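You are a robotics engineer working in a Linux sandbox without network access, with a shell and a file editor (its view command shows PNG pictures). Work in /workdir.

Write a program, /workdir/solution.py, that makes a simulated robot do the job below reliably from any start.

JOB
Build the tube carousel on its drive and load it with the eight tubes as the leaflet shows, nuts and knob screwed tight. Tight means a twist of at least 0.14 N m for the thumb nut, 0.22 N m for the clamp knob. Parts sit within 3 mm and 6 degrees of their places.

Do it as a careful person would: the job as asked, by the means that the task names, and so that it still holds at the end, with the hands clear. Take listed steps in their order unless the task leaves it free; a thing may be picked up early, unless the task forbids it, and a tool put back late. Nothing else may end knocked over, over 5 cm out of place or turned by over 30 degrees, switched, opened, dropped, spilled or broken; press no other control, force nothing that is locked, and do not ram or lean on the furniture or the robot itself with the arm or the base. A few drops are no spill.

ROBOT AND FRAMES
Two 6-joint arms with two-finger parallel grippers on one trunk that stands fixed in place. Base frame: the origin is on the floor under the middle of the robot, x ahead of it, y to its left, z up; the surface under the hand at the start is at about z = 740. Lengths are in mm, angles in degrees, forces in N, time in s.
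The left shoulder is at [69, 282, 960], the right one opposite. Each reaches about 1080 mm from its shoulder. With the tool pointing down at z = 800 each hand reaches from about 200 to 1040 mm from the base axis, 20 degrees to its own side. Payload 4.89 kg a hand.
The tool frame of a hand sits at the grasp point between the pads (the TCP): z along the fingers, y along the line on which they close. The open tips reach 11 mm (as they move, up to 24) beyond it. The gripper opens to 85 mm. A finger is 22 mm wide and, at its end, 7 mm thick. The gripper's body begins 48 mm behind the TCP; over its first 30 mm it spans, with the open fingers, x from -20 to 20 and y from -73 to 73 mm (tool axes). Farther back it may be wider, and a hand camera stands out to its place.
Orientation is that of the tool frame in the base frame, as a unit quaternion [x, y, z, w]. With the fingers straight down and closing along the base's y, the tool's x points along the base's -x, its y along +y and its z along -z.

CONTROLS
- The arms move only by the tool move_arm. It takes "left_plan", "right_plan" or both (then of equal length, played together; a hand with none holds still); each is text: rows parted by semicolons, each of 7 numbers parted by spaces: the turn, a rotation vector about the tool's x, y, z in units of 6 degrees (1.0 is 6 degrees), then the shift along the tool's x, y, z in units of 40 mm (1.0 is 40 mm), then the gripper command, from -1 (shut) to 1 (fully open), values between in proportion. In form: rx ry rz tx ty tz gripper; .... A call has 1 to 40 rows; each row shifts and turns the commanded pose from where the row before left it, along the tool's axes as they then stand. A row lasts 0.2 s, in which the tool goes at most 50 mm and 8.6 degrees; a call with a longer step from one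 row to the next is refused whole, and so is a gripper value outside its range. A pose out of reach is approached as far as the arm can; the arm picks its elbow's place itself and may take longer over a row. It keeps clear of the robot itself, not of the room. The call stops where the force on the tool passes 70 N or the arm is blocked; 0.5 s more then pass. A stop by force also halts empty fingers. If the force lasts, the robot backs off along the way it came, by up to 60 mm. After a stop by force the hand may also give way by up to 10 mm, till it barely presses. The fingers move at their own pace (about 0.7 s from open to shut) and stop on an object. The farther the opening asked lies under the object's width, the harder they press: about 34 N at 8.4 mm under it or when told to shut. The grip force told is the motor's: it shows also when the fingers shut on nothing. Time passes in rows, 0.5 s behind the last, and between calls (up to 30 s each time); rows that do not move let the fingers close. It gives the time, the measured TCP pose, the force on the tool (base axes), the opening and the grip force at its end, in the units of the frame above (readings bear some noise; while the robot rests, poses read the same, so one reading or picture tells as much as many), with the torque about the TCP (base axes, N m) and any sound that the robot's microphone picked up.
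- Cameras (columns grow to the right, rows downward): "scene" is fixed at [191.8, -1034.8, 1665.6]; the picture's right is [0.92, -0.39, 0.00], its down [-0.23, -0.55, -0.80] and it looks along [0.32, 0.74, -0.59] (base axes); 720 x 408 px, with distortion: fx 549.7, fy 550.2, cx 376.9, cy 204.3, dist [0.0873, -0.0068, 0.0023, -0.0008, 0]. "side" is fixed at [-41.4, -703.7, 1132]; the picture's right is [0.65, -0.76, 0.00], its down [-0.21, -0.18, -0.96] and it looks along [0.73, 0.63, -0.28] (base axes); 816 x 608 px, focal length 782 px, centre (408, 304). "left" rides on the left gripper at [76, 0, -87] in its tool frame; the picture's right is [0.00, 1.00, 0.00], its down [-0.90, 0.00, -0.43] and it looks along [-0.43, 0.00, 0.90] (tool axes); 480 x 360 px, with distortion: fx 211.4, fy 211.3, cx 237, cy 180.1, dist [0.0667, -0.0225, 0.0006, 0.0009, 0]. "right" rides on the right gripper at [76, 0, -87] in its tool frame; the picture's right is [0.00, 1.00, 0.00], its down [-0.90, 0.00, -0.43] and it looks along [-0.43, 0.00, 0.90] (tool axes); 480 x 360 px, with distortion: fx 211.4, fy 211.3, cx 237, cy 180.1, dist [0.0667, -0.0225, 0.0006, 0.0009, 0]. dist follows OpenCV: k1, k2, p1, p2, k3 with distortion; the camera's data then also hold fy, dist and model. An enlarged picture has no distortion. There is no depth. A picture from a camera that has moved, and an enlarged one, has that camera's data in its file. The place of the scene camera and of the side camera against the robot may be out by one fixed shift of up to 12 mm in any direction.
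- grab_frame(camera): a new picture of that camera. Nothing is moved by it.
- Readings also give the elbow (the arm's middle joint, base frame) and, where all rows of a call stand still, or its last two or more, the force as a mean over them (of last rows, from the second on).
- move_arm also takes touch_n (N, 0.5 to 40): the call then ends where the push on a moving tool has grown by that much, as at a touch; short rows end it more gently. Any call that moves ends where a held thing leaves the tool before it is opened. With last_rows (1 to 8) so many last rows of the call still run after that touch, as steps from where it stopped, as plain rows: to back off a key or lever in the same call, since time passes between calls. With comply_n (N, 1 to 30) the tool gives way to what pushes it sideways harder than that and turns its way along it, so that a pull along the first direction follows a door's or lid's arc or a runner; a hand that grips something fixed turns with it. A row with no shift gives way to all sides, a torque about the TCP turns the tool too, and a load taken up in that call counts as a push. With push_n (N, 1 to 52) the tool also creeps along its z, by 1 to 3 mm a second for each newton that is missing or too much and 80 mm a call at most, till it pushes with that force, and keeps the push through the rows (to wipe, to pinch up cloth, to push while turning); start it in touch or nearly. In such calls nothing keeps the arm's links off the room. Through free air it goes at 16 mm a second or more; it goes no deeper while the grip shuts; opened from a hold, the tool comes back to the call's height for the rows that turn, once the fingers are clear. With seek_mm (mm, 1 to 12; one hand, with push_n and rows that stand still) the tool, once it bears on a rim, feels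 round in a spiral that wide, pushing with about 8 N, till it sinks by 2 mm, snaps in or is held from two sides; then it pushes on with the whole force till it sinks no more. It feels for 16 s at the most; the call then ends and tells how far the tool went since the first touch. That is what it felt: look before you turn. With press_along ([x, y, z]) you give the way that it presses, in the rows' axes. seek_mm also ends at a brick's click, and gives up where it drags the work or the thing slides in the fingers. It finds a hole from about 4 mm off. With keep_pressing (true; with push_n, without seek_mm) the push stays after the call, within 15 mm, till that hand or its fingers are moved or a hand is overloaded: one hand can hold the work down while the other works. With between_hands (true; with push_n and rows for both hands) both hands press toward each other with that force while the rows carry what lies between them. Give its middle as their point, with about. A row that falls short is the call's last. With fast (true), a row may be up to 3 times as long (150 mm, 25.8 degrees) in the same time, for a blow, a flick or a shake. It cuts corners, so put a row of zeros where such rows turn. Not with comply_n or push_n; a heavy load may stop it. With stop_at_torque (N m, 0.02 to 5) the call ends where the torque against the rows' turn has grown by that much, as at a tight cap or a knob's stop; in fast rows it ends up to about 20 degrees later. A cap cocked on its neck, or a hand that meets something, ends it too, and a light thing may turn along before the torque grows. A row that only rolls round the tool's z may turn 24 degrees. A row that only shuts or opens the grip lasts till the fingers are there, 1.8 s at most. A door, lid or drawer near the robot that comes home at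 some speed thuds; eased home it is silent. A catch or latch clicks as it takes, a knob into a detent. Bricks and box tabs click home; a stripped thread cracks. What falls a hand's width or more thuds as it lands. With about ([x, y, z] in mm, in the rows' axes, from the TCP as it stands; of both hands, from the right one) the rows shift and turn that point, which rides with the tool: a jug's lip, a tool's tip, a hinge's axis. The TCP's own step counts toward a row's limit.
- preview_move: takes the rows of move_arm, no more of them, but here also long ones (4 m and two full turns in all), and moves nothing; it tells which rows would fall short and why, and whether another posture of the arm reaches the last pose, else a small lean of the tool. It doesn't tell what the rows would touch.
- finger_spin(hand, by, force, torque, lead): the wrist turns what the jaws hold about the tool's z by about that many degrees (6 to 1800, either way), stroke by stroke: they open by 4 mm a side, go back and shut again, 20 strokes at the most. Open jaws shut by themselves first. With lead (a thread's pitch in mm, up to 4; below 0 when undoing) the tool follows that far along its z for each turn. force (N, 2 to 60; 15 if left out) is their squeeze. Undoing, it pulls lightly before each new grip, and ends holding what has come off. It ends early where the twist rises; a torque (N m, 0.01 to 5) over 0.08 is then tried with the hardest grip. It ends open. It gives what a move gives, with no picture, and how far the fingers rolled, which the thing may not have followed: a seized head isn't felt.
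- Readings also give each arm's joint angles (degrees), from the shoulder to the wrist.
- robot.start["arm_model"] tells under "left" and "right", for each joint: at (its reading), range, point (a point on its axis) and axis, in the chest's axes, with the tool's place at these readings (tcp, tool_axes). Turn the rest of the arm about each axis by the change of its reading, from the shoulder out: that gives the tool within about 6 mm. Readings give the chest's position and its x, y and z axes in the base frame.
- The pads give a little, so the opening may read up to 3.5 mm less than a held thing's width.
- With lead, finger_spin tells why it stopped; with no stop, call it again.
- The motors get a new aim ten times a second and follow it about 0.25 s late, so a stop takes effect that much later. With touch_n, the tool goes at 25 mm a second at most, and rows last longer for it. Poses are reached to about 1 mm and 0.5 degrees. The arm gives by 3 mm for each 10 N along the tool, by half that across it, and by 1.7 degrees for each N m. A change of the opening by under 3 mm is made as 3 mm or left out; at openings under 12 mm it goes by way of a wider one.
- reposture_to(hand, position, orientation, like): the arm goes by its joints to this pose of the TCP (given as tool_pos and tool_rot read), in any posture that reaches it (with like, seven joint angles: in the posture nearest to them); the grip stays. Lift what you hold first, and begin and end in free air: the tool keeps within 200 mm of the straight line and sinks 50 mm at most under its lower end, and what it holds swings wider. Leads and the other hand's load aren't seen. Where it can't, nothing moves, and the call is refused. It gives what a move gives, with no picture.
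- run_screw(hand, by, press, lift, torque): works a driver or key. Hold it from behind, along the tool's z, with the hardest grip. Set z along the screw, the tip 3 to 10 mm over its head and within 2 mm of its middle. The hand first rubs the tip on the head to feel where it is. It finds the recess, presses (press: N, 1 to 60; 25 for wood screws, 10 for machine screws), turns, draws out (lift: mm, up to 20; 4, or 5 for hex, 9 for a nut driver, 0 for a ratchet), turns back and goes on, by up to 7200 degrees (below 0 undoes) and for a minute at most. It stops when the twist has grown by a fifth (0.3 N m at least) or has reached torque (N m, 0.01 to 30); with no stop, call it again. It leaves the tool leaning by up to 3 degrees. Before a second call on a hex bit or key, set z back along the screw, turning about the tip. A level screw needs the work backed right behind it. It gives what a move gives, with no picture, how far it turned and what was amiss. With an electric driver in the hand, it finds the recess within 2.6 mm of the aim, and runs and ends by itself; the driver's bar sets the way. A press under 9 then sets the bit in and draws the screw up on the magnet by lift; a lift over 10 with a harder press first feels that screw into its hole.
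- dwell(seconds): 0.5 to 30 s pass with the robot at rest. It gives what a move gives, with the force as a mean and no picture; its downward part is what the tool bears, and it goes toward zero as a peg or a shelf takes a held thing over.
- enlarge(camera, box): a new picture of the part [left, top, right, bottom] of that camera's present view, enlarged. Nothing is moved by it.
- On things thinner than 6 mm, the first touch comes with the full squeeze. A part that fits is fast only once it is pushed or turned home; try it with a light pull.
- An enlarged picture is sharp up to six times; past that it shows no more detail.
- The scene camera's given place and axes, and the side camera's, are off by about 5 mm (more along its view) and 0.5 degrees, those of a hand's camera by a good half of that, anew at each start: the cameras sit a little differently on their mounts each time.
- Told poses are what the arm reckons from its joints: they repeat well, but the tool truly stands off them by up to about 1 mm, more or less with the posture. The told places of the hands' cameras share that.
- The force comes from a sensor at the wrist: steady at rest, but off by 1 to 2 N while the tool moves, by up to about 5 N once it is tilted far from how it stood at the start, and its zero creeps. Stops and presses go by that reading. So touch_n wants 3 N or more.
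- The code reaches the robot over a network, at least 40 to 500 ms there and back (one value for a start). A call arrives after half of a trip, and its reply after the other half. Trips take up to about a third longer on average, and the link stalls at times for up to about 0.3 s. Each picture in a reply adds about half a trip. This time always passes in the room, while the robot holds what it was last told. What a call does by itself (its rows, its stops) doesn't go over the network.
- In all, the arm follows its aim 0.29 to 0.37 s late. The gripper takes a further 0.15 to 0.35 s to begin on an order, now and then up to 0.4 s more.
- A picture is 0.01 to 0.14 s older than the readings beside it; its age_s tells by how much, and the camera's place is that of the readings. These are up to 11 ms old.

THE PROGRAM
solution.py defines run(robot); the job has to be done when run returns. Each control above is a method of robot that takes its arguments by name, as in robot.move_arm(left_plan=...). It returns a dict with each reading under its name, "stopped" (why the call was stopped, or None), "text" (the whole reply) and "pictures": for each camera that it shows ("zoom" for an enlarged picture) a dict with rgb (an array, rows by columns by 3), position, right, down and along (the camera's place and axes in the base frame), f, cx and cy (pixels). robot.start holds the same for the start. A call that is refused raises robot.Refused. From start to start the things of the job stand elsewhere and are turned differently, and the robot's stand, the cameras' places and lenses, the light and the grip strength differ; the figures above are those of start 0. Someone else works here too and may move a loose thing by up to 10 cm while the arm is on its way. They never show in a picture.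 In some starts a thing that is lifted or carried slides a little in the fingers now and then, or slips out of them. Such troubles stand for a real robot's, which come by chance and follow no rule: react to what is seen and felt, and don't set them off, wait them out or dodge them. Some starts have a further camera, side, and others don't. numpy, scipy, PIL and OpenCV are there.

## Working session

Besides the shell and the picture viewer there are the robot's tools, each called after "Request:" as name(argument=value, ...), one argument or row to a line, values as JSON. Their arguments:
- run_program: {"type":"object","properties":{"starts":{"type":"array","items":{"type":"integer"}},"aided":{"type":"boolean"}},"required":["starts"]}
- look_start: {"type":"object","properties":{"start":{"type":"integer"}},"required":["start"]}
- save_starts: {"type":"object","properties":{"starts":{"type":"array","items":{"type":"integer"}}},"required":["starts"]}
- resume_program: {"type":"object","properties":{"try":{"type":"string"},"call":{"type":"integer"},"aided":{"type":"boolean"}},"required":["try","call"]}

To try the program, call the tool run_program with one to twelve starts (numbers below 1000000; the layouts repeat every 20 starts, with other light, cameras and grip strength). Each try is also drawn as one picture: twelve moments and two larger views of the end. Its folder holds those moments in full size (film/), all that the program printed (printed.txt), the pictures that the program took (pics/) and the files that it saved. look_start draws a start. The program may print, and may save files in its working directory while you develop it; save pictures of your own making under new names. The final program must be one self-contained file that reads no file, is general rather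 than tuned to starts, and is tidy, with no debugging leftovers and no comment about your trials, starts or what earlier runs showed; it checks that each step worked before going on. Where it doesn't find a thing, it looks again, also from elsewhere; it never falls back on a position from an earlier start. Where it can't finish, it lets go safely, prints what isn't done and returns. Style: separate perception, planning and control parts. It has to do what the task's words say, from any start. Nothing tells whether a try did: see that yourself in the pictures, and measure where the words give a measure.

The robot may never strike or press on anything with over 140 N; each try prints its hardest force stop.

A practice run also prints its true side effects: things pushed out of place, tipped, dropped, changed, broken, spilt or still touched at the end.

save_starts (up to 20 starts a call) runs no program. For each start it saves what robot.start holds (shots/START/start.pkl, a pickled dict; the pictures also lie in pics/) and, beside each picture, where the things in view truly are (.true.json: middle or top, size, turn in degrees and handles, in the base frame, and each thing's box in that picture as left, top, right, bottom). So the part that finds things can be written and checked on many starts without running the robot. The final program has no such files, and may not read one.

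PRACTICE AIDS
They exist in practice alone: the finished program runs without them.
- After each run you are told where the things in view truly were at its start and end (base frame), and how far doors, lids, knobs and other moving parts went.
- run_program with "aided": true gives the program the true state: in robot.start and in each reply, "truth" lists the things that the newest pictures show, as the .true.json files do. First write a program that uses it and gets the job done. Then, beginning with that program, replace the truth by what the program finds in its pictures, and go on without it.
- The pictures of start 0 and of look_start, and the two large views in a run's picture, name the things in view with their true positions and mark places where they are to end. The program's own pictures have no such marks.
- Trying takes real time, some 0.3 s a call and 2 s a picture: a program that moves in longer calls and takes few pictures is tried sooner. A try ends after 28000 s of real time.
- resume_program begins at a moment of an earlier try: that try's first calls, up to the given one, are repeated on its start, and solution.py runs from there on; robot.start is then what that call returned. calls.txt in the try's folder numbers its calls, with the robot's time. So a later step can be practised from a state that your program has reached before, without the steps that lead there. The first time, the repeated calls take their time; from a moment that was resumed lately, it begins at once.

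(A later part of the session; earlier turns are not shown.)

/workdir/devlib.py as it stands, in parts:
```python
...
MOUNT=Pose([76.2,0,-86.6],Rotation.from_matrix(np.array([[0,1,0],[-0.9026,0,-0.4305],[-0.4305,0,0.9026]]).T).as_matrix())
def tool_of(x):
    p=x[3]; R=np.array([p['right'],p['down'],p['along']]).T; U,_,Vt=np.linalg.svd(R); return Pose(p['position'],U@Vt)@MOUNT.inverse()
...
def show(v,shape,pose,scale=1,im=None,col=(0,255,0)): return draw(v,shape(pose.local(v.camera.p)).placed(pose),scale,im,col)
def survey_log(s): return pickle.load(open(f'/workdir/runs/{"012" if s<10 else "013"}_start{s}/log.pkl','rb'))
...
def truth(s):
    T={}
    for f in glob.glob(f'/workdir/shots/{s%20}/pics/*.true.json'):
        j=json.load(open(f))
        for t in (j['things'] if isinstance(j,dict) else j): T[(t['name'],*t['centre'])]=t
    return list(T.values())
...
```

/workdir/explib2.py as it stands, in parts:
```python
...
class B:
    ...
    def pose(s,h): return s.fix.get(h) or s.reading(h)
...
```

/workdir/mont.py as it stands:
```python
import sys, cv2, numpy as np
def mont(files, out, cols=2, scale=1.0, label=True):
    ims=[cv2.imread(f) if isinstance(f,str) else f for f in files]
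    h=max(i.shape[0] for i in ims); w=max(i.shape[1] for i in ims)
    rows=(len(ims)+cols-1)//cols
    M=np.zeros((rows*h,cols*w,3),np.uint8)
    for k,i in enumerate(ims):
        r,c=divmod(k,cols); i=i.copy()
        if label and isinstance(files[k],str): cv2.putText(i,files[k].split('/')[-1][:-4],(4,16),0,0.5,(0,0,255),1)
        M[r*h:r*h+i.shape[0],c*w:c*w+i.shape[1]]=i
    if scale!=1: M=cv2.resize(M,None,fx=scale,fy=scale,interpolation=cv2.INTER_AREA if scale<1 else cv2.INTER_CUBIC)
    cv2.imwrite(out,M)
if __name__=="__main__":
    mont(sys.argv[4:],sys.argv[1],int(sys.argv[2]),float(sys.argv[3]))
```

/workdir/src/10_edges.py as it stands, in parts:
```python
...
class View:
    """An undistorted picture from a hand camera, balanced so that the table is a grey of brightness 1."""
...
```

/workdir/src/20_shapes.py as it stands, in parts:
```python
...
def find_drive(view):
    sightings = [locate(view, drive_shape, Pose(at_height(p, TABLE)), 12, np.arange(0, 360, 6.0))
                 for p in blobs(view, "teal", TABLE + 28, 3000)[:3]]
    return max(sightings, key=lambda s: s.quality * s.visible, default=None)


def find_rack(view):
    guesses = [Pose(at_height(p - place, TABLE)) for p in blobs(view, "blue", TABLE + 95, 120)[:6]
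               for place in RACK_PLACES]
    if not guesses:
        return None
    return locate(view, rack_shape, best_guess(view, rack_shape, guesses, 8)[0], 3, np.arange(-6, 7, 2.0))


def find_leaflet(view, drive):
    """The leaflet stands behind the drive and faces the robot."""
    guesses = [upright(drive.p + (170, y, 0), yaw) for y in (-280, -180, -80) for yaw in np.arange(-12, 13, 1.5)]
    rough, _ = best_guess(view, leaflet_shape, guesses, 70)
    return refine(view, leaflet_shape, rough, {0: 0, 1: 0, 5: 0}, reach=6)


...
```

```bash
cd /workdir && cat src/00_geometry.py src/05_things.py
```

```text
"""Builds the tube carousel on its drive and loads it with the eight tubes.

The file runs from geometry and the things of the job through perception, planning and control to the
job itself. Lengths are in mm, angles in degrees, forces in N, all in the robot's base frame.
"""
from dataclasses import dataclass

import cv2
import numpy as np
from scipy.optimize import least_squares
from scipy.spatial.transform import Rotation

# ======================================================================================
# GEOMETRY
# ======================================================================================

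X, Y, Z = np.eye(3)


def unit(v):
    v = np.asarray(v, float)
    return v / np.maximum(np.linalg.norm(v, axis=-1, keepdims=True), 1e-9)


def turn(axis, degrees=1.0):
    return cv2.Rodrigues(np.radians(degrees) * np.asarray(axis, float))[0]


def heading(degrees):
    a = np.radians(degrees)
    return np.stack([np.cos(a), np.sin(a), np.zeros_like(a)], -1)


def bearing(v):
    return float(np.degrees(np.arctan2(v[1], v[0])))


def wrap(degrees, period=360.0):
    return (degrees + period / 2) % period - period / 2


def angle_between(a, b):
    return float(np.degrees(np.arccos(np.clip(unit(a) @ unit(b), -1, 1))))


def swing(a, b):
    """The shortest turn that takes direction a to direction b, as a rotation vector."""
    return unit(np.cross(a, b)) * angle_between(a, b)


def flat_distance(a, b):
    return float(np.hypot(a[0] - b[0], a[1] - b[1]))


def at_height(p, z):
    return np.array([p[0], p[1], z], float)


class Pose:
    """A rigid frame: origin p and axes R (columns)."""

    def __init__(self, p=(0, 0, 0), R=None):
        self.p = np.array(p, float)
        self.R = np.eye(3) if R is None else np.array(R, float)

    def __matmul__(self, other):
        return Pose(self.p + self.R @ other.p, self.R @ other.R)

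    def inverse(self):
        return Pose(-self.R.T @ self.p, self.R.T)

    def apply(self, points):
        return np.asarray(points, float) @ self.R.T + self.p

    def local(self, points):
        return (np.asarray(points, float) - self.p) @ self.R

    def shifted(self, by):
        return Pose(self.p + by, self.R)

    def nudged(self, step):
        """Shifted by step[:3] and turned by the rotation vector step[3:6], in its own axes."""
        return self @ Pose(step[:3], turn(step[3:6]))

    def turn_to(self, other):
        return Rotation.from_matrix(self.R.T @ other.R).as_rotvec(degrees=True)

    @property
    def axis(self):
        return self.R[:, 2]

    @property
    def yaw(self):
        return bearing(self.R[:, 0])


def upright(p, yaw=0.0):
    return Pose(p, turn(Z, yaw))


def pointing_down(yaw=0.0):
    """Tool axes with the fingers down; at yaw 0 the camera is on the robot's side and looks ahead."""
    return turn(Z, yaw) @ np.diag([-1.0, 1.0, -1.0])


class Solid:
    """A box (half has three sizes) or a cylinder (half is its radius and half its height) about a pose."""

    def __init__(self, pose, half):
        self.pose, self.half = pose, np.array(half, float)

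    def placed(self, pose):
        return Solid(pose @ self.pose, self.half)

    def distance(self, points):
        q = np.abs(self.pose.local(points))
        if len(self.half) == 2:
            q = np.stack([np.hypot(q[..., 0], q[..., 1]), q[..., 2]], -1)
        q = q - self.half
        return np.linalg.norm(np.maximum(q, 0), axis=-1) + np.minimum(q.max(-1), 0)

    def corners(self):
        if len(self.half) == 2:
            rim = self.half[0] * heading(np.linspace(0, 360, 8 + int(self.half[0] / 3), endpoint=False))
        else:
            rim = np.array([[1, 1, 0], [1, -1, 0], [-1, -1, 0], [-1, 1, 0]]) * self.half
        return self.pose.apply(np.concatenate([rim - self.half[-1] * Z, rim + self.half[-1] * Z]))


def box(low, high):
    return Solid(Pose(np.add(low, high) / 2), np.subtract(high, low) / 2)


def cylinder(radius, low, high, centre=(0, 0)):
    return Solid(Pose(at_height(centre, (low + high) / 2)), (radius, (high - low) / 2))


# ======================================================================================
# THE THINGS OF THE JOB
# ======================================================================================

TABLE = 740.0
STUDS = 50 * heading(45 + 90 * np.arange(4.0))
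POCKETS = 74 * heading(22.5 + 45 * np.arange(8.0))
SCREWS = np.array([[x, y, 8.3] for x in (-63, 63) for y in (-68, 68)])
RACK_PLACES = np.array([[x, y, 4] for x in (-24, 24) for y in (-75, -25, 25, 75)])
SHAFT_TOP, STUD_TOP = 132.0, 112.0                  # above the table, on the drive


@dataclass(frozen=True, eq=False)
class Kind:
    """A kind of part. Its frame has the origin in the middle of the underside and z along its axis."""
    name: str
    colour: str
    radius: float
    height: float
    solids: tuple
    seat: float             # how high above the table its underside ends up
    entry: float            # how high the underside is when it first meets what it goes on or into
    grip_width: float
    grip_level: float       # the fingers close on the axis at this level ...
    grip_depth: float       # ... and this far beyond the TCP,
    floor: float = 0.0      # their tips staying above this level
    squeeze: float = 30.0   # by how much less than its width the jaws are asked to open
    period: float = 0.0     # the turn after which it looks the same; 0 for a round part
    thread: float = 0.0     # length of thread that it runs down
    pitch: float = 0.0
    torque: float = 0.0     # N m to tighten it with


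RING = Kind("thrust ring", "brass", 22, 12, (cylinder(22, 0, 12),), seat=36, entry=SHAFT_TOP,
            grip_width=44, grip_level=6, grip_depth=18)
LOWER_DISC = Kind("lower disc", "black", 90, 64,
                  (cylinder(90, 0, 8), cylinder(16, 8, 48), *(cylinder(3, 8, 67, s) for s in STUDS)),
                  seat=48, entry=SHAFT_TOP, grip_width=32, grip_level=33, grip_depth=14, floor=8, period=90)
SPACER = Kind("spacer", "orange", 9, 40, (cylinder(9, 0, 40),), seat=56, entry=STUD_TOP + 3,
              grip_width=18, grip_level=26, grip_depth=14)
UPPER_DISC = Kind("upper disc", "grey", 90, 22, (cylinder(90, 0, 4), cylinder(16, 4, 22)), seat=96,
                  entry=SHAFT_TOP, grip_width=32, grip_level=13, grip_depth=16, floor=4, period=90)
NUT = Kind("thumb nut", "brass", 11, 14, (cylinder(11, 0, 14),), seat=100, entry=STUD_TOP + 3,
           grip_width=21, grip_level=8, grip_depth=18, thread=6, pitch=1.0, torque=0.2)
KNOB = Kind("clamp knob", "red", 20, 22, (cylinder(20, 0, 22),), seat=118, entry=SHAFT_TOP,
            grip_width=39.5, grip_level=13, grip_depth=14, thread=7.5, pitch=1.25, torque=0.32)
BLUE_TUBE, CREAM_TUBE = (
    Kind(f"{colour}-capped tube", colour, 9, 100, (cylinder(9, 0, 50), cylinder(9, 50, 100)), seat=52,
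         entry=100, grip_width=18, grip_level=88, grip_depth=13, squeeze=6) for colour in ("blue", "cream"))
TUBES = (BLUE_TUBE, CREAM_TUBE)
NEEDED = {RING: 1, LOWER_DISC: 1, SPACER: 4, UPPER_DISC: 1, NUT: 4, KNOB: 1, BLUE_TUBE: 4, CREAM_TUBE: 4}


@dataclass(eq=False)
class Part:
    kind: Kind
    pose: Pose

    @property
    def middle(self):
        return self.pose.apply(self.kind.height / 2 * Z)

    @property
    def standing(self):
        return self.pose.axis[2] > 0.9

    def solids(self):
        return [solid.placed(self.pose) for solid in self.kind.solids]


# The fixtures, each in its own frame on the table. The drive's arrow points along its -x.
DRIVE_SOLIDS = (box((-70, -75, 0), (70, 75, 9)), box((-103, -14, 0), (-66, 14, 9)), cylinder(56, 0, 36),
                cylinder(9, 36, 92), cylinder(4, 92, SHAFT_TOP + 2))
RACK_SOLIDS = (box((-45, -99, 0), (45, 99, 35)), box((-45, -110, 0), (45, 110, 4)))
LEAFLET_SHEET = Pose((0, 0, 2), turn(Y, -60))       # x runs up the sheet from the middle of its foot
LEAFLET_SOLIDS = (box((0, -213, -6), (307, 213, 4)).placed(LEAFLET_SHEET), box((0, -210, 0), (195, 210, 3)),
                  box((80, -150, 0), (195, 150, 150)))
# The rack is screwed to the bench, so the walls and the stores along them stand fixed in its frame.
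WALL_SOLIDS = (box((206, -1500, -50), (400, 1500, 1500)), box((-1500, 362, -50), (400, 600, 1500)),
               box((75, -1500, 0), (210, -620, 110)))
```

```bash
cd /workdir && cat src/10_edges.py src/20_shapes.py
```

```text
# ======================================================================================
# PERCEPTION: pictures, and fitting outlines of known shape to their edges
# ======================================================================================

ANY = np.zeros(3)                       # colour changes expected when stepping outward over an edge
BRIGHTER = unit([1, 1, 1])
DARKER = -BRIGHTER


class View:
    """An undistorted picture from a hand camera, balanced so that the table is a grey of brightness 1."""

    def __init__(self, picture, tool, mount, white):
        self.rgb = np.asarray(picture["rgb"])
        self.f = float(picture["f"])
        self.centre = np.array([picture["cx"], picture["cy"]], float) - 0.5
        self.tool, self.camera = tool, tool @ mount
        self.size = np.array(self.rgb.shape[1::-1])
        balanced = np.minimum(self.rgb / np.asarray(white, float), 255 / max(white)).astype(np.float32)
        self.smooth = cv2.GaussianBlur(balanced, (0, 0), 0.9)
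        self.grad = [cv2.Sobel(self.smooth, cv2.CV_32F, *d, ksize=3) / 8 for d in ((1, 0), (0, 1))]
        power = (self.grad[0] ** 2 + self.grad[1] ** 2).sum(2)
        self.noise = max(float(np.sqrt(np.median(power))), 0.003)
        self.covered = np.zeros(self.rgb.shape[:2], np.uint8)

    def project(self, points):
        q = self.camera.local(points)
        return q[..., :2] / np.maximum(q[..., 2:], 1.0) * self.f + self.centre

    def pixel_size(self, points):
        return np.maximum(self.camera.local(points)[..., 2], 1.0) / self.f

    def on_level(self, pixels, z):
        q = (np.asarray(pixels, float) - self.centre) / self.f
        ray = np.concatenate([q, np.ones_like(q[..., :1])], -1) @ self.camera.R.T
        return self.camera.p + ray * (z - self.camera.p[2]) / np.minimum(ray[..., 2:], -1e-3)

    def cover(self, points, mask=None):
        """Marks what lies behind the convex hull of these points as not to be seen."""
        hull = cv2.convexHull(np.clip(self.project(points), -20000, 20000).round().astype(np.int32))
        mask = self.covered if mask is None else mask
        cv2.fillConvexPoly(mask, hull, 1)
        cv2.polylines(mask, [hull], True, 1, 3)

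    def shows(self, pixels):
        inside = np.all((pixels >= 3) & (pixels <= self.size - 4), -1)
        index = np.clip(pixels, 0, self.size - 1).astype(int)
        return inside & (self.covered[index[..., 1], index[..., 0]] == 0)

    @staticmethod
    def sample(image, pixels):
        flat = np.asarray(pixels, np.float32).reshape(-1, 2)
        padded = np.zeros((-(-len(flat) // 1024) * 1024, 2), np.float32)
        padded[:len(flat)] = flat
        values = cv2.remap(image, padded.reshape(-1, 1024, 2), None, cv2.INTER_LINEAR,
                           borderMode=cv2.BORDER_REPLICATE)
        return values.reshape(len(padded), -1)[:len(flat)].reshape(np.shape(pixels)[:-1] + image.shape[2:])


class Outline:
    """Points on a model's edges, each with its outward and its running direction and its colour change."""

    def __init__(self, points, outward, along, change):
        self.points = np.asarray(points, float)
        self.outward, self.along, self.change = (
            np.broadcast_to(np.asarray(v, float), self.points.shape) for v in (outward, along, change))

    def placed(self, pose):
        return Outline(pose.apply(self.points), self.outward @ pose.R.T, self.along @ pose.R.T, self.change)

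    def only(self, keep):
        return Outline(self.points[keep], self.outward[keep], self.along[keep], self.change[keep])


def joined(*outlines):
    return Outline(*(np.concatenate([getattr(o, name) for o in outlines])
                     for name in ("points", "outward", "along", "change")))


def circle(centre, radius, change=ANY, count=24):
    angles = 360 * (np.arange(count) + 0.5) / count
    return Outline(centre + radius * heading(angles), heading(angles), heading(angles + 90), change)


def line(start, end, outward, change=ANY, count=12):
    share = (np.arange(count)[:, None] + 0.5) / count
    start, end = np.asarray(start, float), np.asarray(end, float)
    return Outline(start + share * (end - start), outward, unit(end - start), change)


def polygon(corners, change=ANY, count=12):
    corners = np.asarray(corners, float)
    return joined(*(line(a, b, unit((a + b) / 2 - corners.mean(0)), change, count)
                    for a, b in zip(corners, np.roll(corners, 1, 0))))


def rims(eye, centre, radius, near, far, change=ANY, count=24):
    """A circle whose side facing the point eye lies at the level near, and the rest at the level far."""
    rim = circle(at_height(centre, 0), radius, change, count)
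    rim.points[:, 2] = np.where(((eye - rim.points) * rim.outward).sum(1) > 0, near, far)
    return rim


def flanks(eye, centre, radius, low, high, change=ANY, count=8):
    """The two lines that bound an upright cylinder as it is seen from the point eye."""
    spread = np.degrees(np.arccos(min(radius / max(flat_distance(eye, centre), 1e-6), 1.0)))
    sides = [heading(bearing(eye - at_height(centre, 0)) + s * spread) for s in (-1, 1)]
    return joined(*(line(at_height(centre, low) + radius * s, at_height(centre, high) + radius * s, s, change,
                         count) for s in sides))


def silhouette(eye, radius, low, high, change=ANY, centre=(0, 0), count=40):
    """All that bounds an upright cylinder as it is seen from the point eye."""
    near = low if eye[2] > low else high
    far = high if eye[2] > high else low
    seen_length = (high - low) * flat_distance(eye, centre) / np.linalg.norm(eye - at_height(centre, high))
    return joined(rims(eye, centre, radius, near, far, change, count),
                  flanks(eye, centre, radius, low, high, change, int(count * seen_length / (6.3 * radius))))


def image_normals(view, outline):
    """Pixels of the outline, and the unit normals there that point outward in the picture."""
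    pixels = view.project(outline.points)
    run = unit(view.project(outline.points + 0.1 * outline.along) - pixels)
    normal = np.stack([run[:, 1], -run[:, 0]], 1)
    out = view.project(outline.points + 0.1 * outline.outward) - pixels
    return pixels, normal * np.where((normal * out).sum(1) < 0, -1, 1)[:, None]


def edge_slopes(view, pixels, normal, change):
    """The expected colour change across and along edges at these pixels; where none is expected any counts."""
    gx, gy = (view.sample(g, pixels) for g in view.grad)
    nx, ny = normal[..., :1], normal[..., 1:]
    across, lengthwise = gx * nx + gy * ny, gx * ny - gy * nx
    expected = np.any(change != 0, -1)
    return (np.where(expected, (across * change).sum(-1), np.linalg.norm(across, axis=-1)),
            np.where(expected, np.abs((lengthwise * change).sum(-1)), np.linalg.norm(lengthwise, axis=-1)))


def agreement(view, outline, shifts):
    """For each shift of the outline, how well the picture's edges run along it (about 0 to 1)."""
    _, normal = image_normals(view, outline)
    pixels = view.project(outline.points + shifts[:, None])
    across, lengthwise = edge_slopes(view, pixels, normal, outline.change)
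    power = across ** 2 + lengthwise ** 2 + (4 * view.noise) ** 2
    return (view.shows(pixels) * (across * np.abs(across) - lengthwise ** 2) / power).mean(1)


def find_edges(view, outline, reach):
    """For each point the pixel of the best edge within reach (mm), its normal, and whether there is one."""
    pixels, normal = image_normals(view, outline)
    span = np.maximum(reach / view.pixel_size(outline.points), 2.0)
    ticks = np.linspace(-1, 1, 33)
    probes = pixels[:, None] + (span[:, None] * ticks)[..., None] * normal[:, None]
    response, lengthwise = edge_slopes(view, probes, normal[:, None], outline.change[:, None])
    mid = response[:, 1:-1]
    peak = (mid >= response[:, :-2]) & (mid > response[:, 2:]) & (mid > 2 * view.noise)
    peak &= lengthwise[:, 1:-1] < 0.7 * mid
    merit = peak * np.sqrt(np.maximum(mid, 0)) * np.exp(-ticks[1:-1] ** 2)
    rows, best = np.arange(len(pixels)), merit.argmax(1) + 1
    before, at, after = (response[rows, best + k] for k in (-1, 0, 1))
    vertex = np.clip(0.5 * (before - after) / np.minimum(before - 2 * at + after, -1e-9), -1, 1)
    found = pixels + normal * (span * (ticks[best] + vertex * (ticks[1] - ticks[0])))[:, None]
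    return found, normal, (merit.max(1) > 0) & view.shows(found)


def fit_edges(view, outline, place, firmness, reaches):
    """Adjusts parameters, each tied to zero by its firmness, until the outline at place(parameters) lies on
    the picture's edges. Returns the pose and the share of the outline that has an edge right there."""
    params, tie = np.zeros(len(firmness)), np.diag(np.square(firmness) + 1e-6)
    for reach in reaches:
        placed = outline.placed(place(params))
        found, normal, valid = find_edges(view, placed, reach)
        if valid.sum() < 10:
            return place(params), 0.0
        scale = view.pixel_size(placed.points)

        def misses(p):
            return (scale * ((view.project(place(p).apply(outline.points)) - found) * normal).sum(1))[valid]

        miss = misses(params)
        slope = np.stack([(misses(params + 0.01 * e) - miss) / 0.01 for e in np.eye(len(params))], 1)
        step = np.zeros(len(params))
        for width in reach * np.array([1, 0.6, 0.4, 0.3, 0.3]):
            weight = 1 / (1 + ((miss + slope @ step) / width) ** 2) ** 2
            step = -np.linalg.solve(slope.T @ (weight[:, None] * slope) + tie,
                                    slope.T @ (weight * miss) + tie @ params)
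        params = params + step
    on_edge = np.abs(misses(params)) < 0.3 + 0.6 * scale[valid]
    return place(params), on_edge.sum() / len(valid)


# ======================================================================================
# PERCEPTION: how the things look, and where they are
# ======================================================================================

COLOURS = {                             # range of hue, least saturation, change toward a grey background
    "red": ((-18, 10), 0.40, unit([-2, 1, 1])),
    "orange": ((10, 30), 0.42, unit([-1, 0, 1])),
    "brass": ((31, 68), 0.22, unit([-2, -1, 3])),
    "cream": ((26, 62), 0.13, unit([-2, -1, 3])),
    "teal": ((165, 208), 0.28, unit([2, -1, -1])),
    "blue": ((208, 242), 0.32, unit([2, 1, -3])),
}
BODIES = {                              # radius and levels of what bounds a round part, and its bore
    RING: (21.9, 0.8, 11.8, 9.0), SPACER: (9.0, 0.5, 39.6, 3.5), NUT: (10.6, 4.3, 14.0, 3.3),
    KNOB: (19.5, 9.6, 22.0, 0.0), BLUE_TUBE: (9.15, 81.6, 99.6, 0.0), CREAM_TUBE: (9.15, 81.6, 99.6, 0.0)}


def has_colour(rgb, colour):
    """Which of these balanced pixels (rows by columns by 3) are of the colour."""
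    hue, saturation, value = np.moveaxis(cv2.cvtColor(rgb, cv2.COLOR_RGB2HSV), -1, 0)
    if colour in ("black", "grey"):
        return (saturation < 0.3) & ((value < 0.62) == (colour == "black"))
    (low, high), least, _ = COLOURS[colour]
    return ((hue - low) % 360 <= high - low) & (saturation > least) & (value > 0.25)


def part_shape(kind):
    """The function that gives a part's outline as seen from a point, both in the part's frame."""
    def round_part(eye):
        radius, low, high, _ = BODIES[kind]
        return silhouette(eye, radius, low, high, COLOURS[kind.colour][2])

    def lower_disc(eye):
        return joined(rims(eye, (0, 0), 90, 0.5, 7.7, BRIGHTER, 72), circle(48 * Z, 15.6, DARKER, 32),
                      polygon(at_height((0, 0), 48) + 8.84 * heading([45, 135, 225, 315]), BRIGHTER, 5),
                      *(circle(p + 8 * Z, 9.5, ANY, 14) for p in POCKETS),
                      *(flanks(eye, s, 3, 53, 62, DARKER, 5) for s in STUDS))

    def upper_disc(eye):
        return joined(rims(eye, (0, 0), 90, 0.3, 3.7, ANY, 72), circle(22 * Z, 15.7), circle(22 * Z, 4.6),
                      *(rims(eye, p, 8.5, 0, 3, ANY, 18) for p in POCKETS),
                      *(rims(eye, s, 3.7, 0, 3, ANY, 8) for s in STUDS))

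    return {LOWER_DISC: lower_disc, UPPER_DISC: upper_disc}.get(kind, round_part)


def drive_shape(eye):
    return joined(rims(eye, (0, 0), 55.5, 26, 30, COLOURS["teal"][2], 48),
                  polygon([(-70, -75, 7), (70, -75, 7), (70, 75, 7), (-70, 75, 7)]),
                  polygon([(-103, 0, 9), (-66.6, 14, 9), (-66.6, -14, 9)], COLOURS["brass"][2]))


def screw_shape(eye):
    return joined(circle(0 * Z, 2.0, BRIGHTER), circle(0 * Z, 4.1))


def rack_shape(eye):
    return joined(polygon([(-44, -98, 35), (44, -98, 35), (44, 98, 35), (-44, 98, 35)]),
                  *(silhouette(eye, 9.15, 86, 104, ANY, p, 14) for p in RACK_PLACES))


def leaflet_shape(eye):
    return polygon([(0, -210, 0), (303, -210, 0), (303, 210, 0), (0, 210, 0)], DARKER, 40).placed(LEAFLET_SHEET)


@dataclass
class Sighting:
    pose: Pose
    quality: float          # the share of its visible outline that lies on edges
    visible: float          # the share of its outline that is in sight

    def holds(self, quality, visible=0.5):
        return self.quality >= quality and self.visible >= visible


def best_guess(view, shape, guesses, reach):
    """The pose, within reach of one of the guesses along the table, at which the shape agrees best."""
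    step = max(1.2 * float(view.pixel_size(guesses[0].p)), 0.4, reach / 24)
    ticks = step * np.arange(-np.ceil(reach / step), np.ceil(reach / step) + 1)
    shifts = (ticks[:, None, None] * X + ticks[None, :, None] * Y).reshape(-1, 3)
    scores = np.array([agreement(view, shape(g.local(view.camera.p)).placed(g), shifts) for g in guesses])
    guess, shift = np.unravel_index(scores.argmax(), scores.shape)
    return guesses[guess].shifted(shifts[shift]), float(scores.max())


def refine(view, shape, guess, firmness, frame=None, reach=2.0):
    """Fits the shape from a guess. firmness maps the free ones among the shifts (0 to 2) and the turns
    (3 to 5) of the frame, by default an upright one at the guess, to how firmly each is tied to the guess."""
    frame = frame or Pose(guess.p)
    in_frame, free = frame.inverse() @ guess, np.eye(6)[list(firmness)]
    outline = shape(guess.local(view.camera.p))
    visible = view.shows(view.project(guess.apply(outline.points)))
    if visible.sum() < 10:
        return Sighting(guess, 0.0, visible.mean())
    finest = max(0.5, 1.5 * float(view.pixel_size(guess.p)))
    pose, quality = fit_edges(view, outline.only(visible), lambda p: frame.nudged(p @ free) @ in_frame,
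                              list(firmness.values()), np.geomspace(max(reach, finest), finest, 5))
    return Sighting(pose, quality, visible.mean())


def locate(view, shape, guess, reach, turns=None):
    """Finds the shape within reach of the guess at the same level; with turns, also turned by any of them."""
    guesses = [Pose(guess.p, turn(Z, angle) @ guess.R) for angle in ((0,) if turns is None else turns)]
    rough, _ = best_guess(view, shape, guesses, reach)
    return refine(view, shape, rough, {0: 0, 1: 0} if turns is None else {0: 0, 1: 0, 5: 0})


def colour_share(view, kind, pose):
    """The share of a part's top that shows its colour."""
    if kind.period:
        points = np.concatenate([r * heading(np.arange(0, 360, 45.0)) + kind.floor * Z for r in (45, 70)])
    else:
        radius, _, high, bore = BODIES[kind]
        points = (0.45 * radius + 0.55 * bore) * heading(np.arange(0, 360, 30.0)) + high * Z
    pixels = view.project(pose.apply(points))
    colours = view.sample(view.smooth, pixels)
    glare = (kind.colour == "brass") & (colours[:, 0] > 0.97 * view.smooth.max()) & (colours[:, 0] > 1.25)
    matches = (has_colour(colours[None], kind.colour)[0] | glare)[view.shows(pixels)]
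    return matches.mean() if len(matches) else 0.0


def blobs(view, colour, level, least_area, hidden=None):
    """Where patches of the colour would be if they lay at this level, the largest first (areas in mm2)."""
    mask = has_colour(view.smooth, colour) & (view.covered == 0) & (True if hidden is None else hidden == 0)
    _, _, stats, centres = cv2.connectedComponentsWithStats(mask.astype(np.uint8))
    points = view.on_level(centres[1:], level)
    areas = stats[1:, cv2.CC_STAT_AREA] * view.pixel_size(points) ** 2
    return [points[i] for i in np.argsort(-areas)
            if areas[i] > least_area and flat_distance(points[i], view.camera.p) < 800]


def disc_spots(view, count=3):
    """Where on the table the rim of a disc may show, the likeliest first."""
    pixels = np.stack(np.meshgrid(*(np.arange(20, n - 20, 1.5) for n in view.size)), -1).reshape(-1, 2)
    centres = view.on_level(pixels[view.shows(pixels)], TABLE + 3)
    middle = view.on_level(view.centre, TABLE + 3)
    scores = agreement(view, circle(middle, 90, ANY, 36), centres - middle)
    spots = []
    while len(spots) < count and scores.max() > 0.25:
        spots.append(at_height(centres[scores.argmax()], TABLE))
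        scores[np.linalg.norm(centres - spots[-1], axis=1) < 90] = 0
    return spots


def find_drive(view):
    sightings = [locate(view, drive_shape, Pose(at_height(p, TABLE)), 12, np.arange(0, 360, 6.0))
                 for p in blobs(view, "teal", TABLE + 28, 3000)[:3]]
    return max(sightings, key=lambda s: s.quality * s.visible, default=None)


def find_rack(view):
    guesses = [Pose(at_height(p - place, TABLE)) for p in blobs(view, "blue", TABLE + 95, 120)[:6]
               for place in RACK_PLACES]
    if not guesses:
        return None
    return locate(view, rack_shape, best_guess(view, rack_shape, guesses, 8)[0], 3, np.arange(-6, 7, 2.0))


def find_leaflet(view, drive):
    """The leaflet stands behind the drive and faces the robot."""
    guesses = [upright(drive.p + (170, y, 0), yaw) for y in (-280, -180, -80) for yaw in np.arange(-12, 13, 1.5)]
    rough, _ = best_guess(view, leaflet_shape, guesses, 70)
    return refine(view, leaflet_shape, rough, {0: 0, 1: 0, 5: 0}, reach=6)


def calibrate(screws, drive):
    """The camera's place on the tool and the drive's pose that best explain where the drive's screws showed.

    screws lists, for each sighting, the view, the screw's number and where the view seemed to show it.
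    """
    nominal = screws[0][0].tool.inverse() @ screws[0][0].camera

    def unpack(p):
        return nominal.nudged(p[:6]), drive.nudged([p[6], p[7], 0, 0, 0, p[8]])

    def misses(p):
        mount, pose = unpack(p)
        errors = []
        for view, number, point in screws:
            seen, expected = view.camera.local(point), (view.tool @ mount).local(pose.apply(SCREWS[number]))
            errors.append(expected[:2] - seen[:2] * expected[2] / seen[2])
        return np.concatenate([*errors, 0.2 * p[:6] / (2, 2, 2, 0.25, 0.25, 0.25)])

    result = least_squares(misses, np.zeros(9), loss="soft_l1", f_scale=0.3)
    return (*unpack(result.x), float(np.median(np.abs(result.fun[:-6]))))
```

View /workdir/start0/pics/000_scene.png

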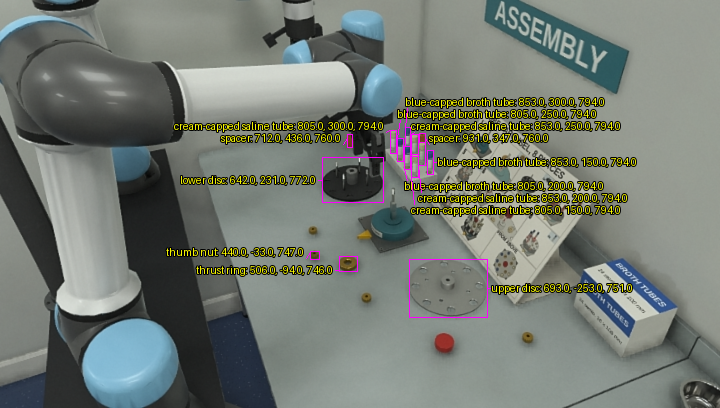

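```bash
cd /workdir && cat exp.py && cat explib2.py && cat > t9.py <<'EOF'
exec(open('devlib.py').read())
L=survey_log(0)
for x in L: print(x[0],x[1],x[3]['rgb'].shape,round(x[3]['f']),tool_of(x).p)
for t in truth(0): print(t)
EOF
python3 t9.py
```

```text
def run(robot):
    b=B(robot)
    def shoot(h,tag):
        for t,box in (('full',[0,0,480,360]),('a',[0,0,280,210]),('b',[200,0,480,210]),('c',[120,150,360,330])):
            p=dict(robot.enlarge(camera=h,box=box)['pictures']['zoom']); b.log.append((tag+t,h,{k:v for k,v in b.last.items() if k!='pictures'},p))
    try:
        b.go('right',dn(400,-280,1100),tail=1); b.go('left',dn(400,330,1100),tail=1)
        for i,x in enumerate((400,640,850)):
            for h,y in (('left',330),('right',-280)):
                if i: b.go(h,dn(x,y,1100),tail=1)
                shoot(h,str(i))
        b.go('right',dn(400,-450,1100))
        b.go('left',dn(800,200,1120,-40),tail=1); shoot('left','3')
        b.go('left',dn(640,20,1050),tail=1); shoot('left','4')
    finally: b.save()
import pickle, time
np.set_printoptions(precision=2,suppress=True,linewidth=200)
MOUNT=Pose([76.2,0,-86.6],np.array([[0,1,0],[-0.9026,0,-0.4305],[-0.4305,0,0.9026]]).T)
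MOUNT.R=Rotation.from_matrix(MOUNT.R).as_matrix()
CAL={'left':MOUNT.nudged([.66,-1.07,1.1,.16,.12,.18]),'right':MOUNT.nudged([1.49,-1.14,-1.,0.2,0.19,0.06])}
def told(p):
    return Pose(p['position'],Rotation.from_matrix(np.array([p['right'],p['down'],p['along']]).T).as_matrix())@MOUNT.inverse()
class B:
    def __init__(s,robot): s.r=robot; s.last=robot.start; s.log=[]; s.g={h:s.last[h+'_width']/42.5-1 if s.last[h+'_finger_force']<5 else -1 for h in('left','right')}; s.fix={}; s.g={h:min(1,g) for h,g in s.g.items()}
    def reading(s,h): return Pose(s.last[h+'_tool_pos'], Rotation.from_quat(s.last[h+'_tool_rot']).as_matrix())
    def pose(s,h): return s.fix.get(h) or s.reading(h)
    def go(s,h,T,g=None,step=40,tail=0,**kw):
        if g is not None: s.g[h]=g
        P=s.pose(h); rv=P.turn_to(T)
        n=int(max(1,np.ceil(np.linalg.norm(T.p-P.p)/step),np.ceil(np.linalg.norm(rv)/8)))
        rows=[' '.join('%.5f'%v for v in [*(rv/n/6),*(P.toward(T,i/n).R.T@(T.p-P.p)/n/40),s.g[h]]) for i in range(n)]+['0 0 0 0 0 0 %.4f'%s.g[h]]*tail
        s.last=s.r.move_arm(**{h+'_plan':';'.join(rows)},**kw); s.fix.pop(h,None)
        return s.last
    def still(s,h,g=None,n=1,**kw):
        if g is not None: s.g[h]=g
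        s.last=s.r.move_arm(**{h+'_plan':';'.join(['0 0 0 0 0 0 %.4f'%s.g[h]]*n)},**kw); s.fix.pop(h,None)
    def rep(s,h,tag):
        r=s.last; known=('tool_pos','tool_rot','force','ft_torque','width','joint','elbow','chest','clock')
        print(tag,r['clock'],'p',r[h+'_tool_pos'],'yaw %.1f'%wrap(s.reading(h).yaw-180),'F',r[h+'_force'],'T',r[h+'_ft_torque'],'w',r[h+'_width'],r[h+'_finger_force'],[l[:400] for l in r['text'].split('\n') if not any(k in l.split(':')[0] for k in known)])
    def zoom(s,h,P,mag,tag):
        q=(s.pose(h)@MOUNT).local(P)
        u=237+211.4*q[0]/q[2]; v=180+211.4*q[1]/q[2]
        w=240/mag; hh=180/mag
        u=np.clip(u,w,480-w); v=np.clip(v,hh,360-hh)
        r=s.r.enlarge(camera=h,box=[int(u-w),int(v-hh),int(u+w),int(v+hh)]); p=dict(r['pictures']['zoom'])
        s.log.append((tag,h,{k:v for k,v in s.last.items() if k not in('pictures',)},p))
        s.fix[h]=told(p)
        return View(p,told(p),CAL[h])
    def exact(s,h,T,**kw):
        s.go(h,T,**kw); s.zoom(h,T.p+T.R[:,2]*20,3,'fix'); s.log.pop()
    def save(s): pickle.dump(s.log,open('log.pkl','wb'))
def G(w): return w/42.5-1
def dn(x,y,z,yaw=0): return Pose([x,y,z],pointing_down(yaw))
0full left (358, 480, 3) 218 [ 399.86  330.44 1100.54]
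0a left (358, 480, 3) 372 [ 399.75  330.34 1100.64]
0b left (358, 480, 3) 371 [ 399.84  330.35 1100.72]
0c left (358, 480, 3) 430 [ 399.9   330.35 1100.59]
0full right (358, 480, 3) 218 [ 398.66 -279.37 1099.74]
0a right (358, 480, 3) 372 [ 398.56 -279.37 1099.74]
0b right (358, 480, 3) 371 [ 398.65 -279.37 1099.74]
0c right (358, 480, 3) 430 [ 398.65 -279.37 1099.74]
1full left (358, 480, 3) 218 [ 640.03  330.73 1099.33]
1a left (358, 480, 3) 372 [ 640.05  330.73 1099.34]
1b left (358, 480, 3) 371 [ 640.06  330.72 1099.25]
1c left (358, 480, 3) 430 [ 639.97  330.84 1099.16]
1full right (358, 480, 3) 218 [ 639.21 -279.99 1100.2 ]
1a right (358, 480, 3) 372 [ 639.22 -279.98 1100.1 ]
1b right (358, 480, 3) 371 [ 639.23 -279.98 1100.11]
1c right (358, 480, 3) 430 [ 639.15 -279.88 1100.13]
2full left (358, 480, 3) 218 [ 850.18  330.62 1100.07]
2a left (358, 480, 3) 372 [ 850.2   330.71 1100.09]
2b left (358, 480, 3) 371 [ 850.29  330.71 1099.88]
2c left (358, 480, 3) 430 [ 850.29  330.72 1099.68]
2full right (358, 480, 3) 218 [ 848.7  -278.87 1100.19]
2a right (358, 480, 3) 372 [ 848.71 -278.87 1100.1 ]
2b right (358, 480, 3) 371 [ 848.8  -278.97 1099.99]
2c right (358, 480, 3) 430 [ 848.72 -278.98 1100.  ]
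3full left (358, 480, 3) 218 [ 799.9   200.95 1120.31]
3a left (358, 480, 3) 372 [ 799.89  200.94 1120.3 ]
3b left (358, 480, 3) 371 [ 799.8   200.95 1120.3 ]
3c left (358, 480, 3) 430 [ 799.8   201.04 1120.31]
4full left (358, 480, 3) 218 [ 640.12   19.84 1051.76]
4a left (358, 480, 3) 372 [ 640.11   19.81 1051.75]
4b left (358, 480, 3) 371 [ 640.1    19.89 1051.84]
4c left (358, 480, 3) 430 [ 640.09   19.88 1051.73]
{'name': 'thrust ring', 'centre': [506.0, -94.0, 746.0], 'size': [44.0, 44.0, 12.0], 'yaw': -76.0, 'tilt': 0, 'foot_top_z': [740.0, 752.0], 'box': [-7, 82, 14, 110]}
{'name': 'lower disc', 'centre': [642.0, 231.0, 772.0], 'size': [180.0, 180.0, 64.0], 'yaw': -94.0, 'tilt': 0, 'foot_top_z': [740.0, 804.0], 'box': [149, 124, 238, 207]}
{'name': 'upper disc', 'centre': [693.0, -253.0, 751.0], 'size': [180.0, 180.0, 22.0], 'yaw': -90.0, 'tilt': 0, 'foot_top_z': [740.0, 762.0], 'box': [-7, 172, 12, 226]}
{'name': 'spacer', 'centre': [764.0, 434.0, 760.0], 'size': [18.0, 18.0, 40.0], 'yaw': 144.0, 'tilt': 0, 'foot_top_z': [740.0, 780.0], 'box': [282, 213, 294, 230]}
{'name': 'spacer', 'centre': [946.0, 157.0, 760.0], 'size': [18.0, 18.0, 40.0], 'yaw': 164.0, 'tilt': 0, 'foot_top_z': [740.0, 780.0], 'box': [168, 271, 179, 290]}
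{'name': 'spacer', 'centre': [712.0, 436.0, 760.0], 'size': [18.0, 18.0, 40.0], 'yaw': -96.0, 'tilt': 0, 'foot_top_z': [740.0, 780.0], 'box': [285, 193, 298, 210]}
{'name': 'spacer', 'centre': [931.0, 347.0, 760.0], 'size': [18.0, 18.0, 40.0], 'yaw': -76.0, 'tilt': 0, 'foot_top_z': [740.0, 780.0], 'box': [244, 267, 252, 284]}
{'name': 'cream-capped saline tube', 'centre': [805.0, 300.0, 794.0], 'size': [18.0, 18.0, 100.0], 'yaw': -90.0, 'tilt': 0, 'foot_top_z': [744.0, 844.0], 'box': [223, 237, 232, 268]}
{'name': 'cream-capped saline tube', 'centre': [853.0, 250.0, 794.0], 'size': [18.0, 18.0, 100.0], 'yaw': -90.0, 'tilt': 0, 'foot_top_z': [744.0, 844.0], 'box': [199, 253, 211, 285]}
{'name': 'blue-capped broth tube', 'centre': [805.0, 200.0, 794.0], 'size': [18.0, 18.0, 100.0], 'yaw': -90.0, 'tilt': 0, 'foot_top_z': [744.0, 844.0], 'box': [171, 237, 188, 269]}
{'name': 'blue-capped broth tube', 'centre': [853.0, 150.0, 794.0], 'size': [18.0, 18.0, 100.0], 'yaw': -90.0, 'tilt': 0, 'foot_top_z': [744.0, 844.0], 'box': [150, 253, 168, 287]}
{'name': 'blue-capped broth tube', 'centre': [805.0, 250.0, 794.0], 'size': [18.0, 18.0, 100.0], 'yaw': -90.0, 'tilt': 0, 'foot_top_z': [744.0, 844.0], 'box': [197, 237, 210, 268]}
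{'name': 'blue-capped broth tube', 'centre': [853.0, 300.0, 794.0], 'size': [18.0, 18.0, 100.0], 'yaw': -90.0, 'tilt': 0, 'foot_top_z': [744.0, 844.0], 'box': [223, 255, 232, 285]}
{'name': 'cream-capped saline tube', 'centre': [853.0, 200.0, 794.0], 'size': [18.0, 18.0, 100.0], 'yaw': -90.0, 'tilt': 0, 'foot_top_z': [744.0, 844.0], 'box': [174, 253, 190, 286]}
{'name': 'cream-capped saline tube', 'centre': [805.0, 150.0, 794.0], 'size': [18.0, 18.0, 100.0], 'yaw': -90.0, 'tilt': 0, 'foot_top_z': [744.0, 844.0], 'box': [151, 238, 166, 269]}
{'name': 'thumb nut', 'centre': [440.0, -33.0, 747.0], 'size': [22.0, 22.0, 14.0], 'yaw': 14.0, 'tilt': 0, 'foot_top_z': [740.0, 754.0], 'box': [4, 44, 24, 60]}
```

```bash
cd /workdir && cat > t9.py <<'EOF'
exec(open('devlib.py').read())
def views(s):
    L=survey_log(s); W={}
    for x in L: W.setdefault(x[1],np.median(x[3]['rgb'][40:160,120:360].reshape(-1,3),0))
    return {(x[1],x[0]):View(x[3],tool_of(x),MOUNT,W[x[1]]) for x in L}
if __name__=='__main__':
  ims=[]
  for s in range(20):
    V=views(s); t=time.process_time()
    v=V['left','4full']
    d=find_drive(v); t1=time.process_time()
    r=find_rack(v); t2=time.process_time()
    v2=V['right','1full']
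    l=find_leaflet(v2,d.pose); t3=time.process_time()
    T=[t['centre'] for t in truth(s) if 'tube' in t['name']]
    print(s,'drive',d.pose.p,'%.1f q%.2f v%.2f'%(d.pose.yaw,d.quality,d.visible),'rack',r.pose.p,'%.1f q%.2f v%.2f'%(r.pose.yaw,r.quality,r.visible),np.mean(T,0)[:2],'leaf',l.pose.p-d.pose.p,'%.1f q%.2f v%.2f'%(l.pose.yaw,l.quality,l.visible),'t %.1f %.1f %.1f'%(t1-t,t2-t1,t3-t2))
    im=show(v,drive_shape,d.pose); show(v,rack_shape,r.pose,im=im); show(v,leaflet_shape,l.pose,im=im,col=(0,0,255)); ims.append(im)
    ims.append(show(v2,leaflet_shape,l.pose))
  mont(ims[:12],'view/a.png',4,1); mont(ims[12:24],'view/b.png',4,1)
EOF
python3 t9.py
```

```text
0 drive [666.44 -11.23 740.  ] 0.1 q0.83 v1.00 rack [832.49 226.03 740.  ] 0.4 q0.44 v1.00 [829. 225.] leaf [ 141.01 -146.2     0.  ] -0.3 q0.82 v0.74 t 0.5 0.2 5.3
1 drive [663.17  38.61 740.  ] 0.4 q0.88 v1.00 rack [827.71 274.05 740.  ] 0.6 q0.47 v1.00 [829. 275.] leaf [ 156.48 -105.88    0.  ] 2.5 q0.57 v0.66 t 0.4 0.2 4.7
2 drive [660.99  41.63 740.  ] -0.0 q0.86 v1.00 rack [824.74 274.92 740.  ] 0.3 q0.41 v1.00 [829. 275.] leaf [ 164.73 -113.74    0.  ] -0.4 q0.85 v0.68 t 0.4 0.2 4.4
3 drive [615.23  -6.13 740.  ] -0.0 q0.87 v1.00 rack [778.71 227.36 740.  ] -0.1 q0.51 v1.00 [779. 225.] leaf [ 163.68 -121.13    0.  ] 1.0 q0.51 v0.97 t 0.5 0.2 4.3
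4 drive [616.1  -12.47 740.  ] 0.2 q0.83 v1.00 rack [780.24 223.54 740.  ] 0.1 q0.59 v1.00 [779. 225.] leaf [ 166.58 -126.2     0.  ] 0.7 q0.64 v1.00 t 0.5 0.2 4.3
5 drive [614.67  -6.76 740.  ] 0.3 q0.81 v1.00 rack [778.02 226.38 740.  ] 0.4 q0.49 v1.00 [779. 225.] leaf [ 146.52 -165.44    0.  ] 3.8 q0.53 v1.00 t 0.6 0.3 4.6
6 drive [611.17 -11.12 740.  ] 0.2 q0.87 v1.00 rack [775.3  223.22 740.  ] 0.0 q0.56 v1.00 [779. 225.] leaf [ 176.64 -112.38    0.  ] 1.1 q0.58 v0.76 t 0.5 0.2 4.6
7 drive [657.88  41.84 740.  ] 0.1 q0.74 v1.00 rack [827.01 279.53 740.  ] -0.0 q0.45 v1.00 [829. 275.] leaf [ 176.25 -133.77    0.  ] 1.5 q0.55 v0.70 t 0.4 0.2 4.4
8 drive [661.79  -9.08 740.  ] -0.3 q0.87 v1.00 rack [828.32 224.2  740.  ] -0.3 q0.45 v1.00 [829. 225.] leaf [ 167.72 -166.27    0.  ] 1.8 q0.83 v0.72 t 0.3 0.2 4.4
9 drive [613.69 -10.48 740.  ] -0.5 q0.57 v1.00 rack [773.07 217.35 740.  ] -0.8 q0.39 v1.00 [779. 225.] leaf [ 156.76 -152.31    0.  ] -4.6 q0.65 v0.99 t 0.4 0.2 4.3
10 drive [615.71 -11.87 740.  ] 0.2 q0.87 v1.00 rack [780.65 222.97 740.  ] -0.1 q0.55 v1.00 [779. 225.] leaf [ 131.72 -158.22    0.  ] 0.2 q0.48 v1.00 t 0.5 0.2 4.2
11 drive [665.12 -11.95 740.  ] 0.0 q0.83 v1.00 rack [832.05 223.58 740.  ] -0.0 q0.45 v1.00 [829. 225.] leaf [ 152.02 -144.01    0.  ] -3.1 q0.85 v0.73 t 0.4 0.2 4.4
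12 drive [612.24  -9.71 740.  ] 0.1 q0.83 v1.00 rack [777.23 225.97 740.  ] -0.0 q0.54 v1.00 [779. 225.] leaf [ 169.73 -134.47    0.  ] -2.6 q0.67 v0.95 t 0.6 0.2 4.4
13 drive [613.73 -10.74 740.  ] 0.3 q0.77 v1.00 rack [773.12 218.83 740.  ] -0.8 q0.45 v1.00 [779. 225.] leaf [ 172.94 -130.72    0.  ] 1.0 q0.50 v1.00 t 0.4 0.3 4.6
14 drive [612.66  -9.55 740.  ] 0.4 q0.86 v1.00 rack [775.38 224.33 740.  ] -0.0 q0.52 v1.00 [779. 225.] leaf [ 177.61 -157.4     0.  ] 0.3 q0.63 v0.98 t 0.5 0.2 4.2
15 drive [613.83  -8.8  740.  ] 0.3 q0.86 v1.00 rack [777.57 225.71 740.  ] 0.0 q0.57 v1.00 [779. 225.] leaf [ 177.65 -131.16    0.  ] 0.1 q0.82 v0.75 t 0.5 0.2 4.2
16 drive [663.61  37.65 740.  ] -0.1 q0.90 v1.00 rack [828.78 272.62 740.  ] 0.1 q0.48 v1.00 [829. 275.] leaf [ 173.97 -116.26    0.  ] 0.1 q0.83 v0.68 t 0.3 0.2 4.2
17 drive [611.75  46.41 740.  ] -0.1 q0.74 v1.00 rack [774.17 277.46 740.  ] -0.5 q0.51 v1.00 [779. 275.] leaf [ 177.44 -116.42    0.  ] 0.2 q0.92 v0.66 t 0.3 0.2 4.3
18 drive [618.85  -3.31 740.  ] -0.1 q0.65 v1.00 rack [779.8  225.54 740.  ] -1.0 q0.51 v1.00 [779. 225.] leaf [ 168.1  -140.11    0.  ] -0.9 q0.68 v1.00 t 0.3 0.2 4.4
19 drive [610.99  -8.74 740.  ] 1.0 q0.64 v1.00 rack [780.24 229.01 740.  ] 0.2 q0.59 v1.00 [779. 225.] leaf [ 163.03 -114.26    0.  ] 0.5 q0.56 v0.96 t 0.6 0.3 4.6
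```

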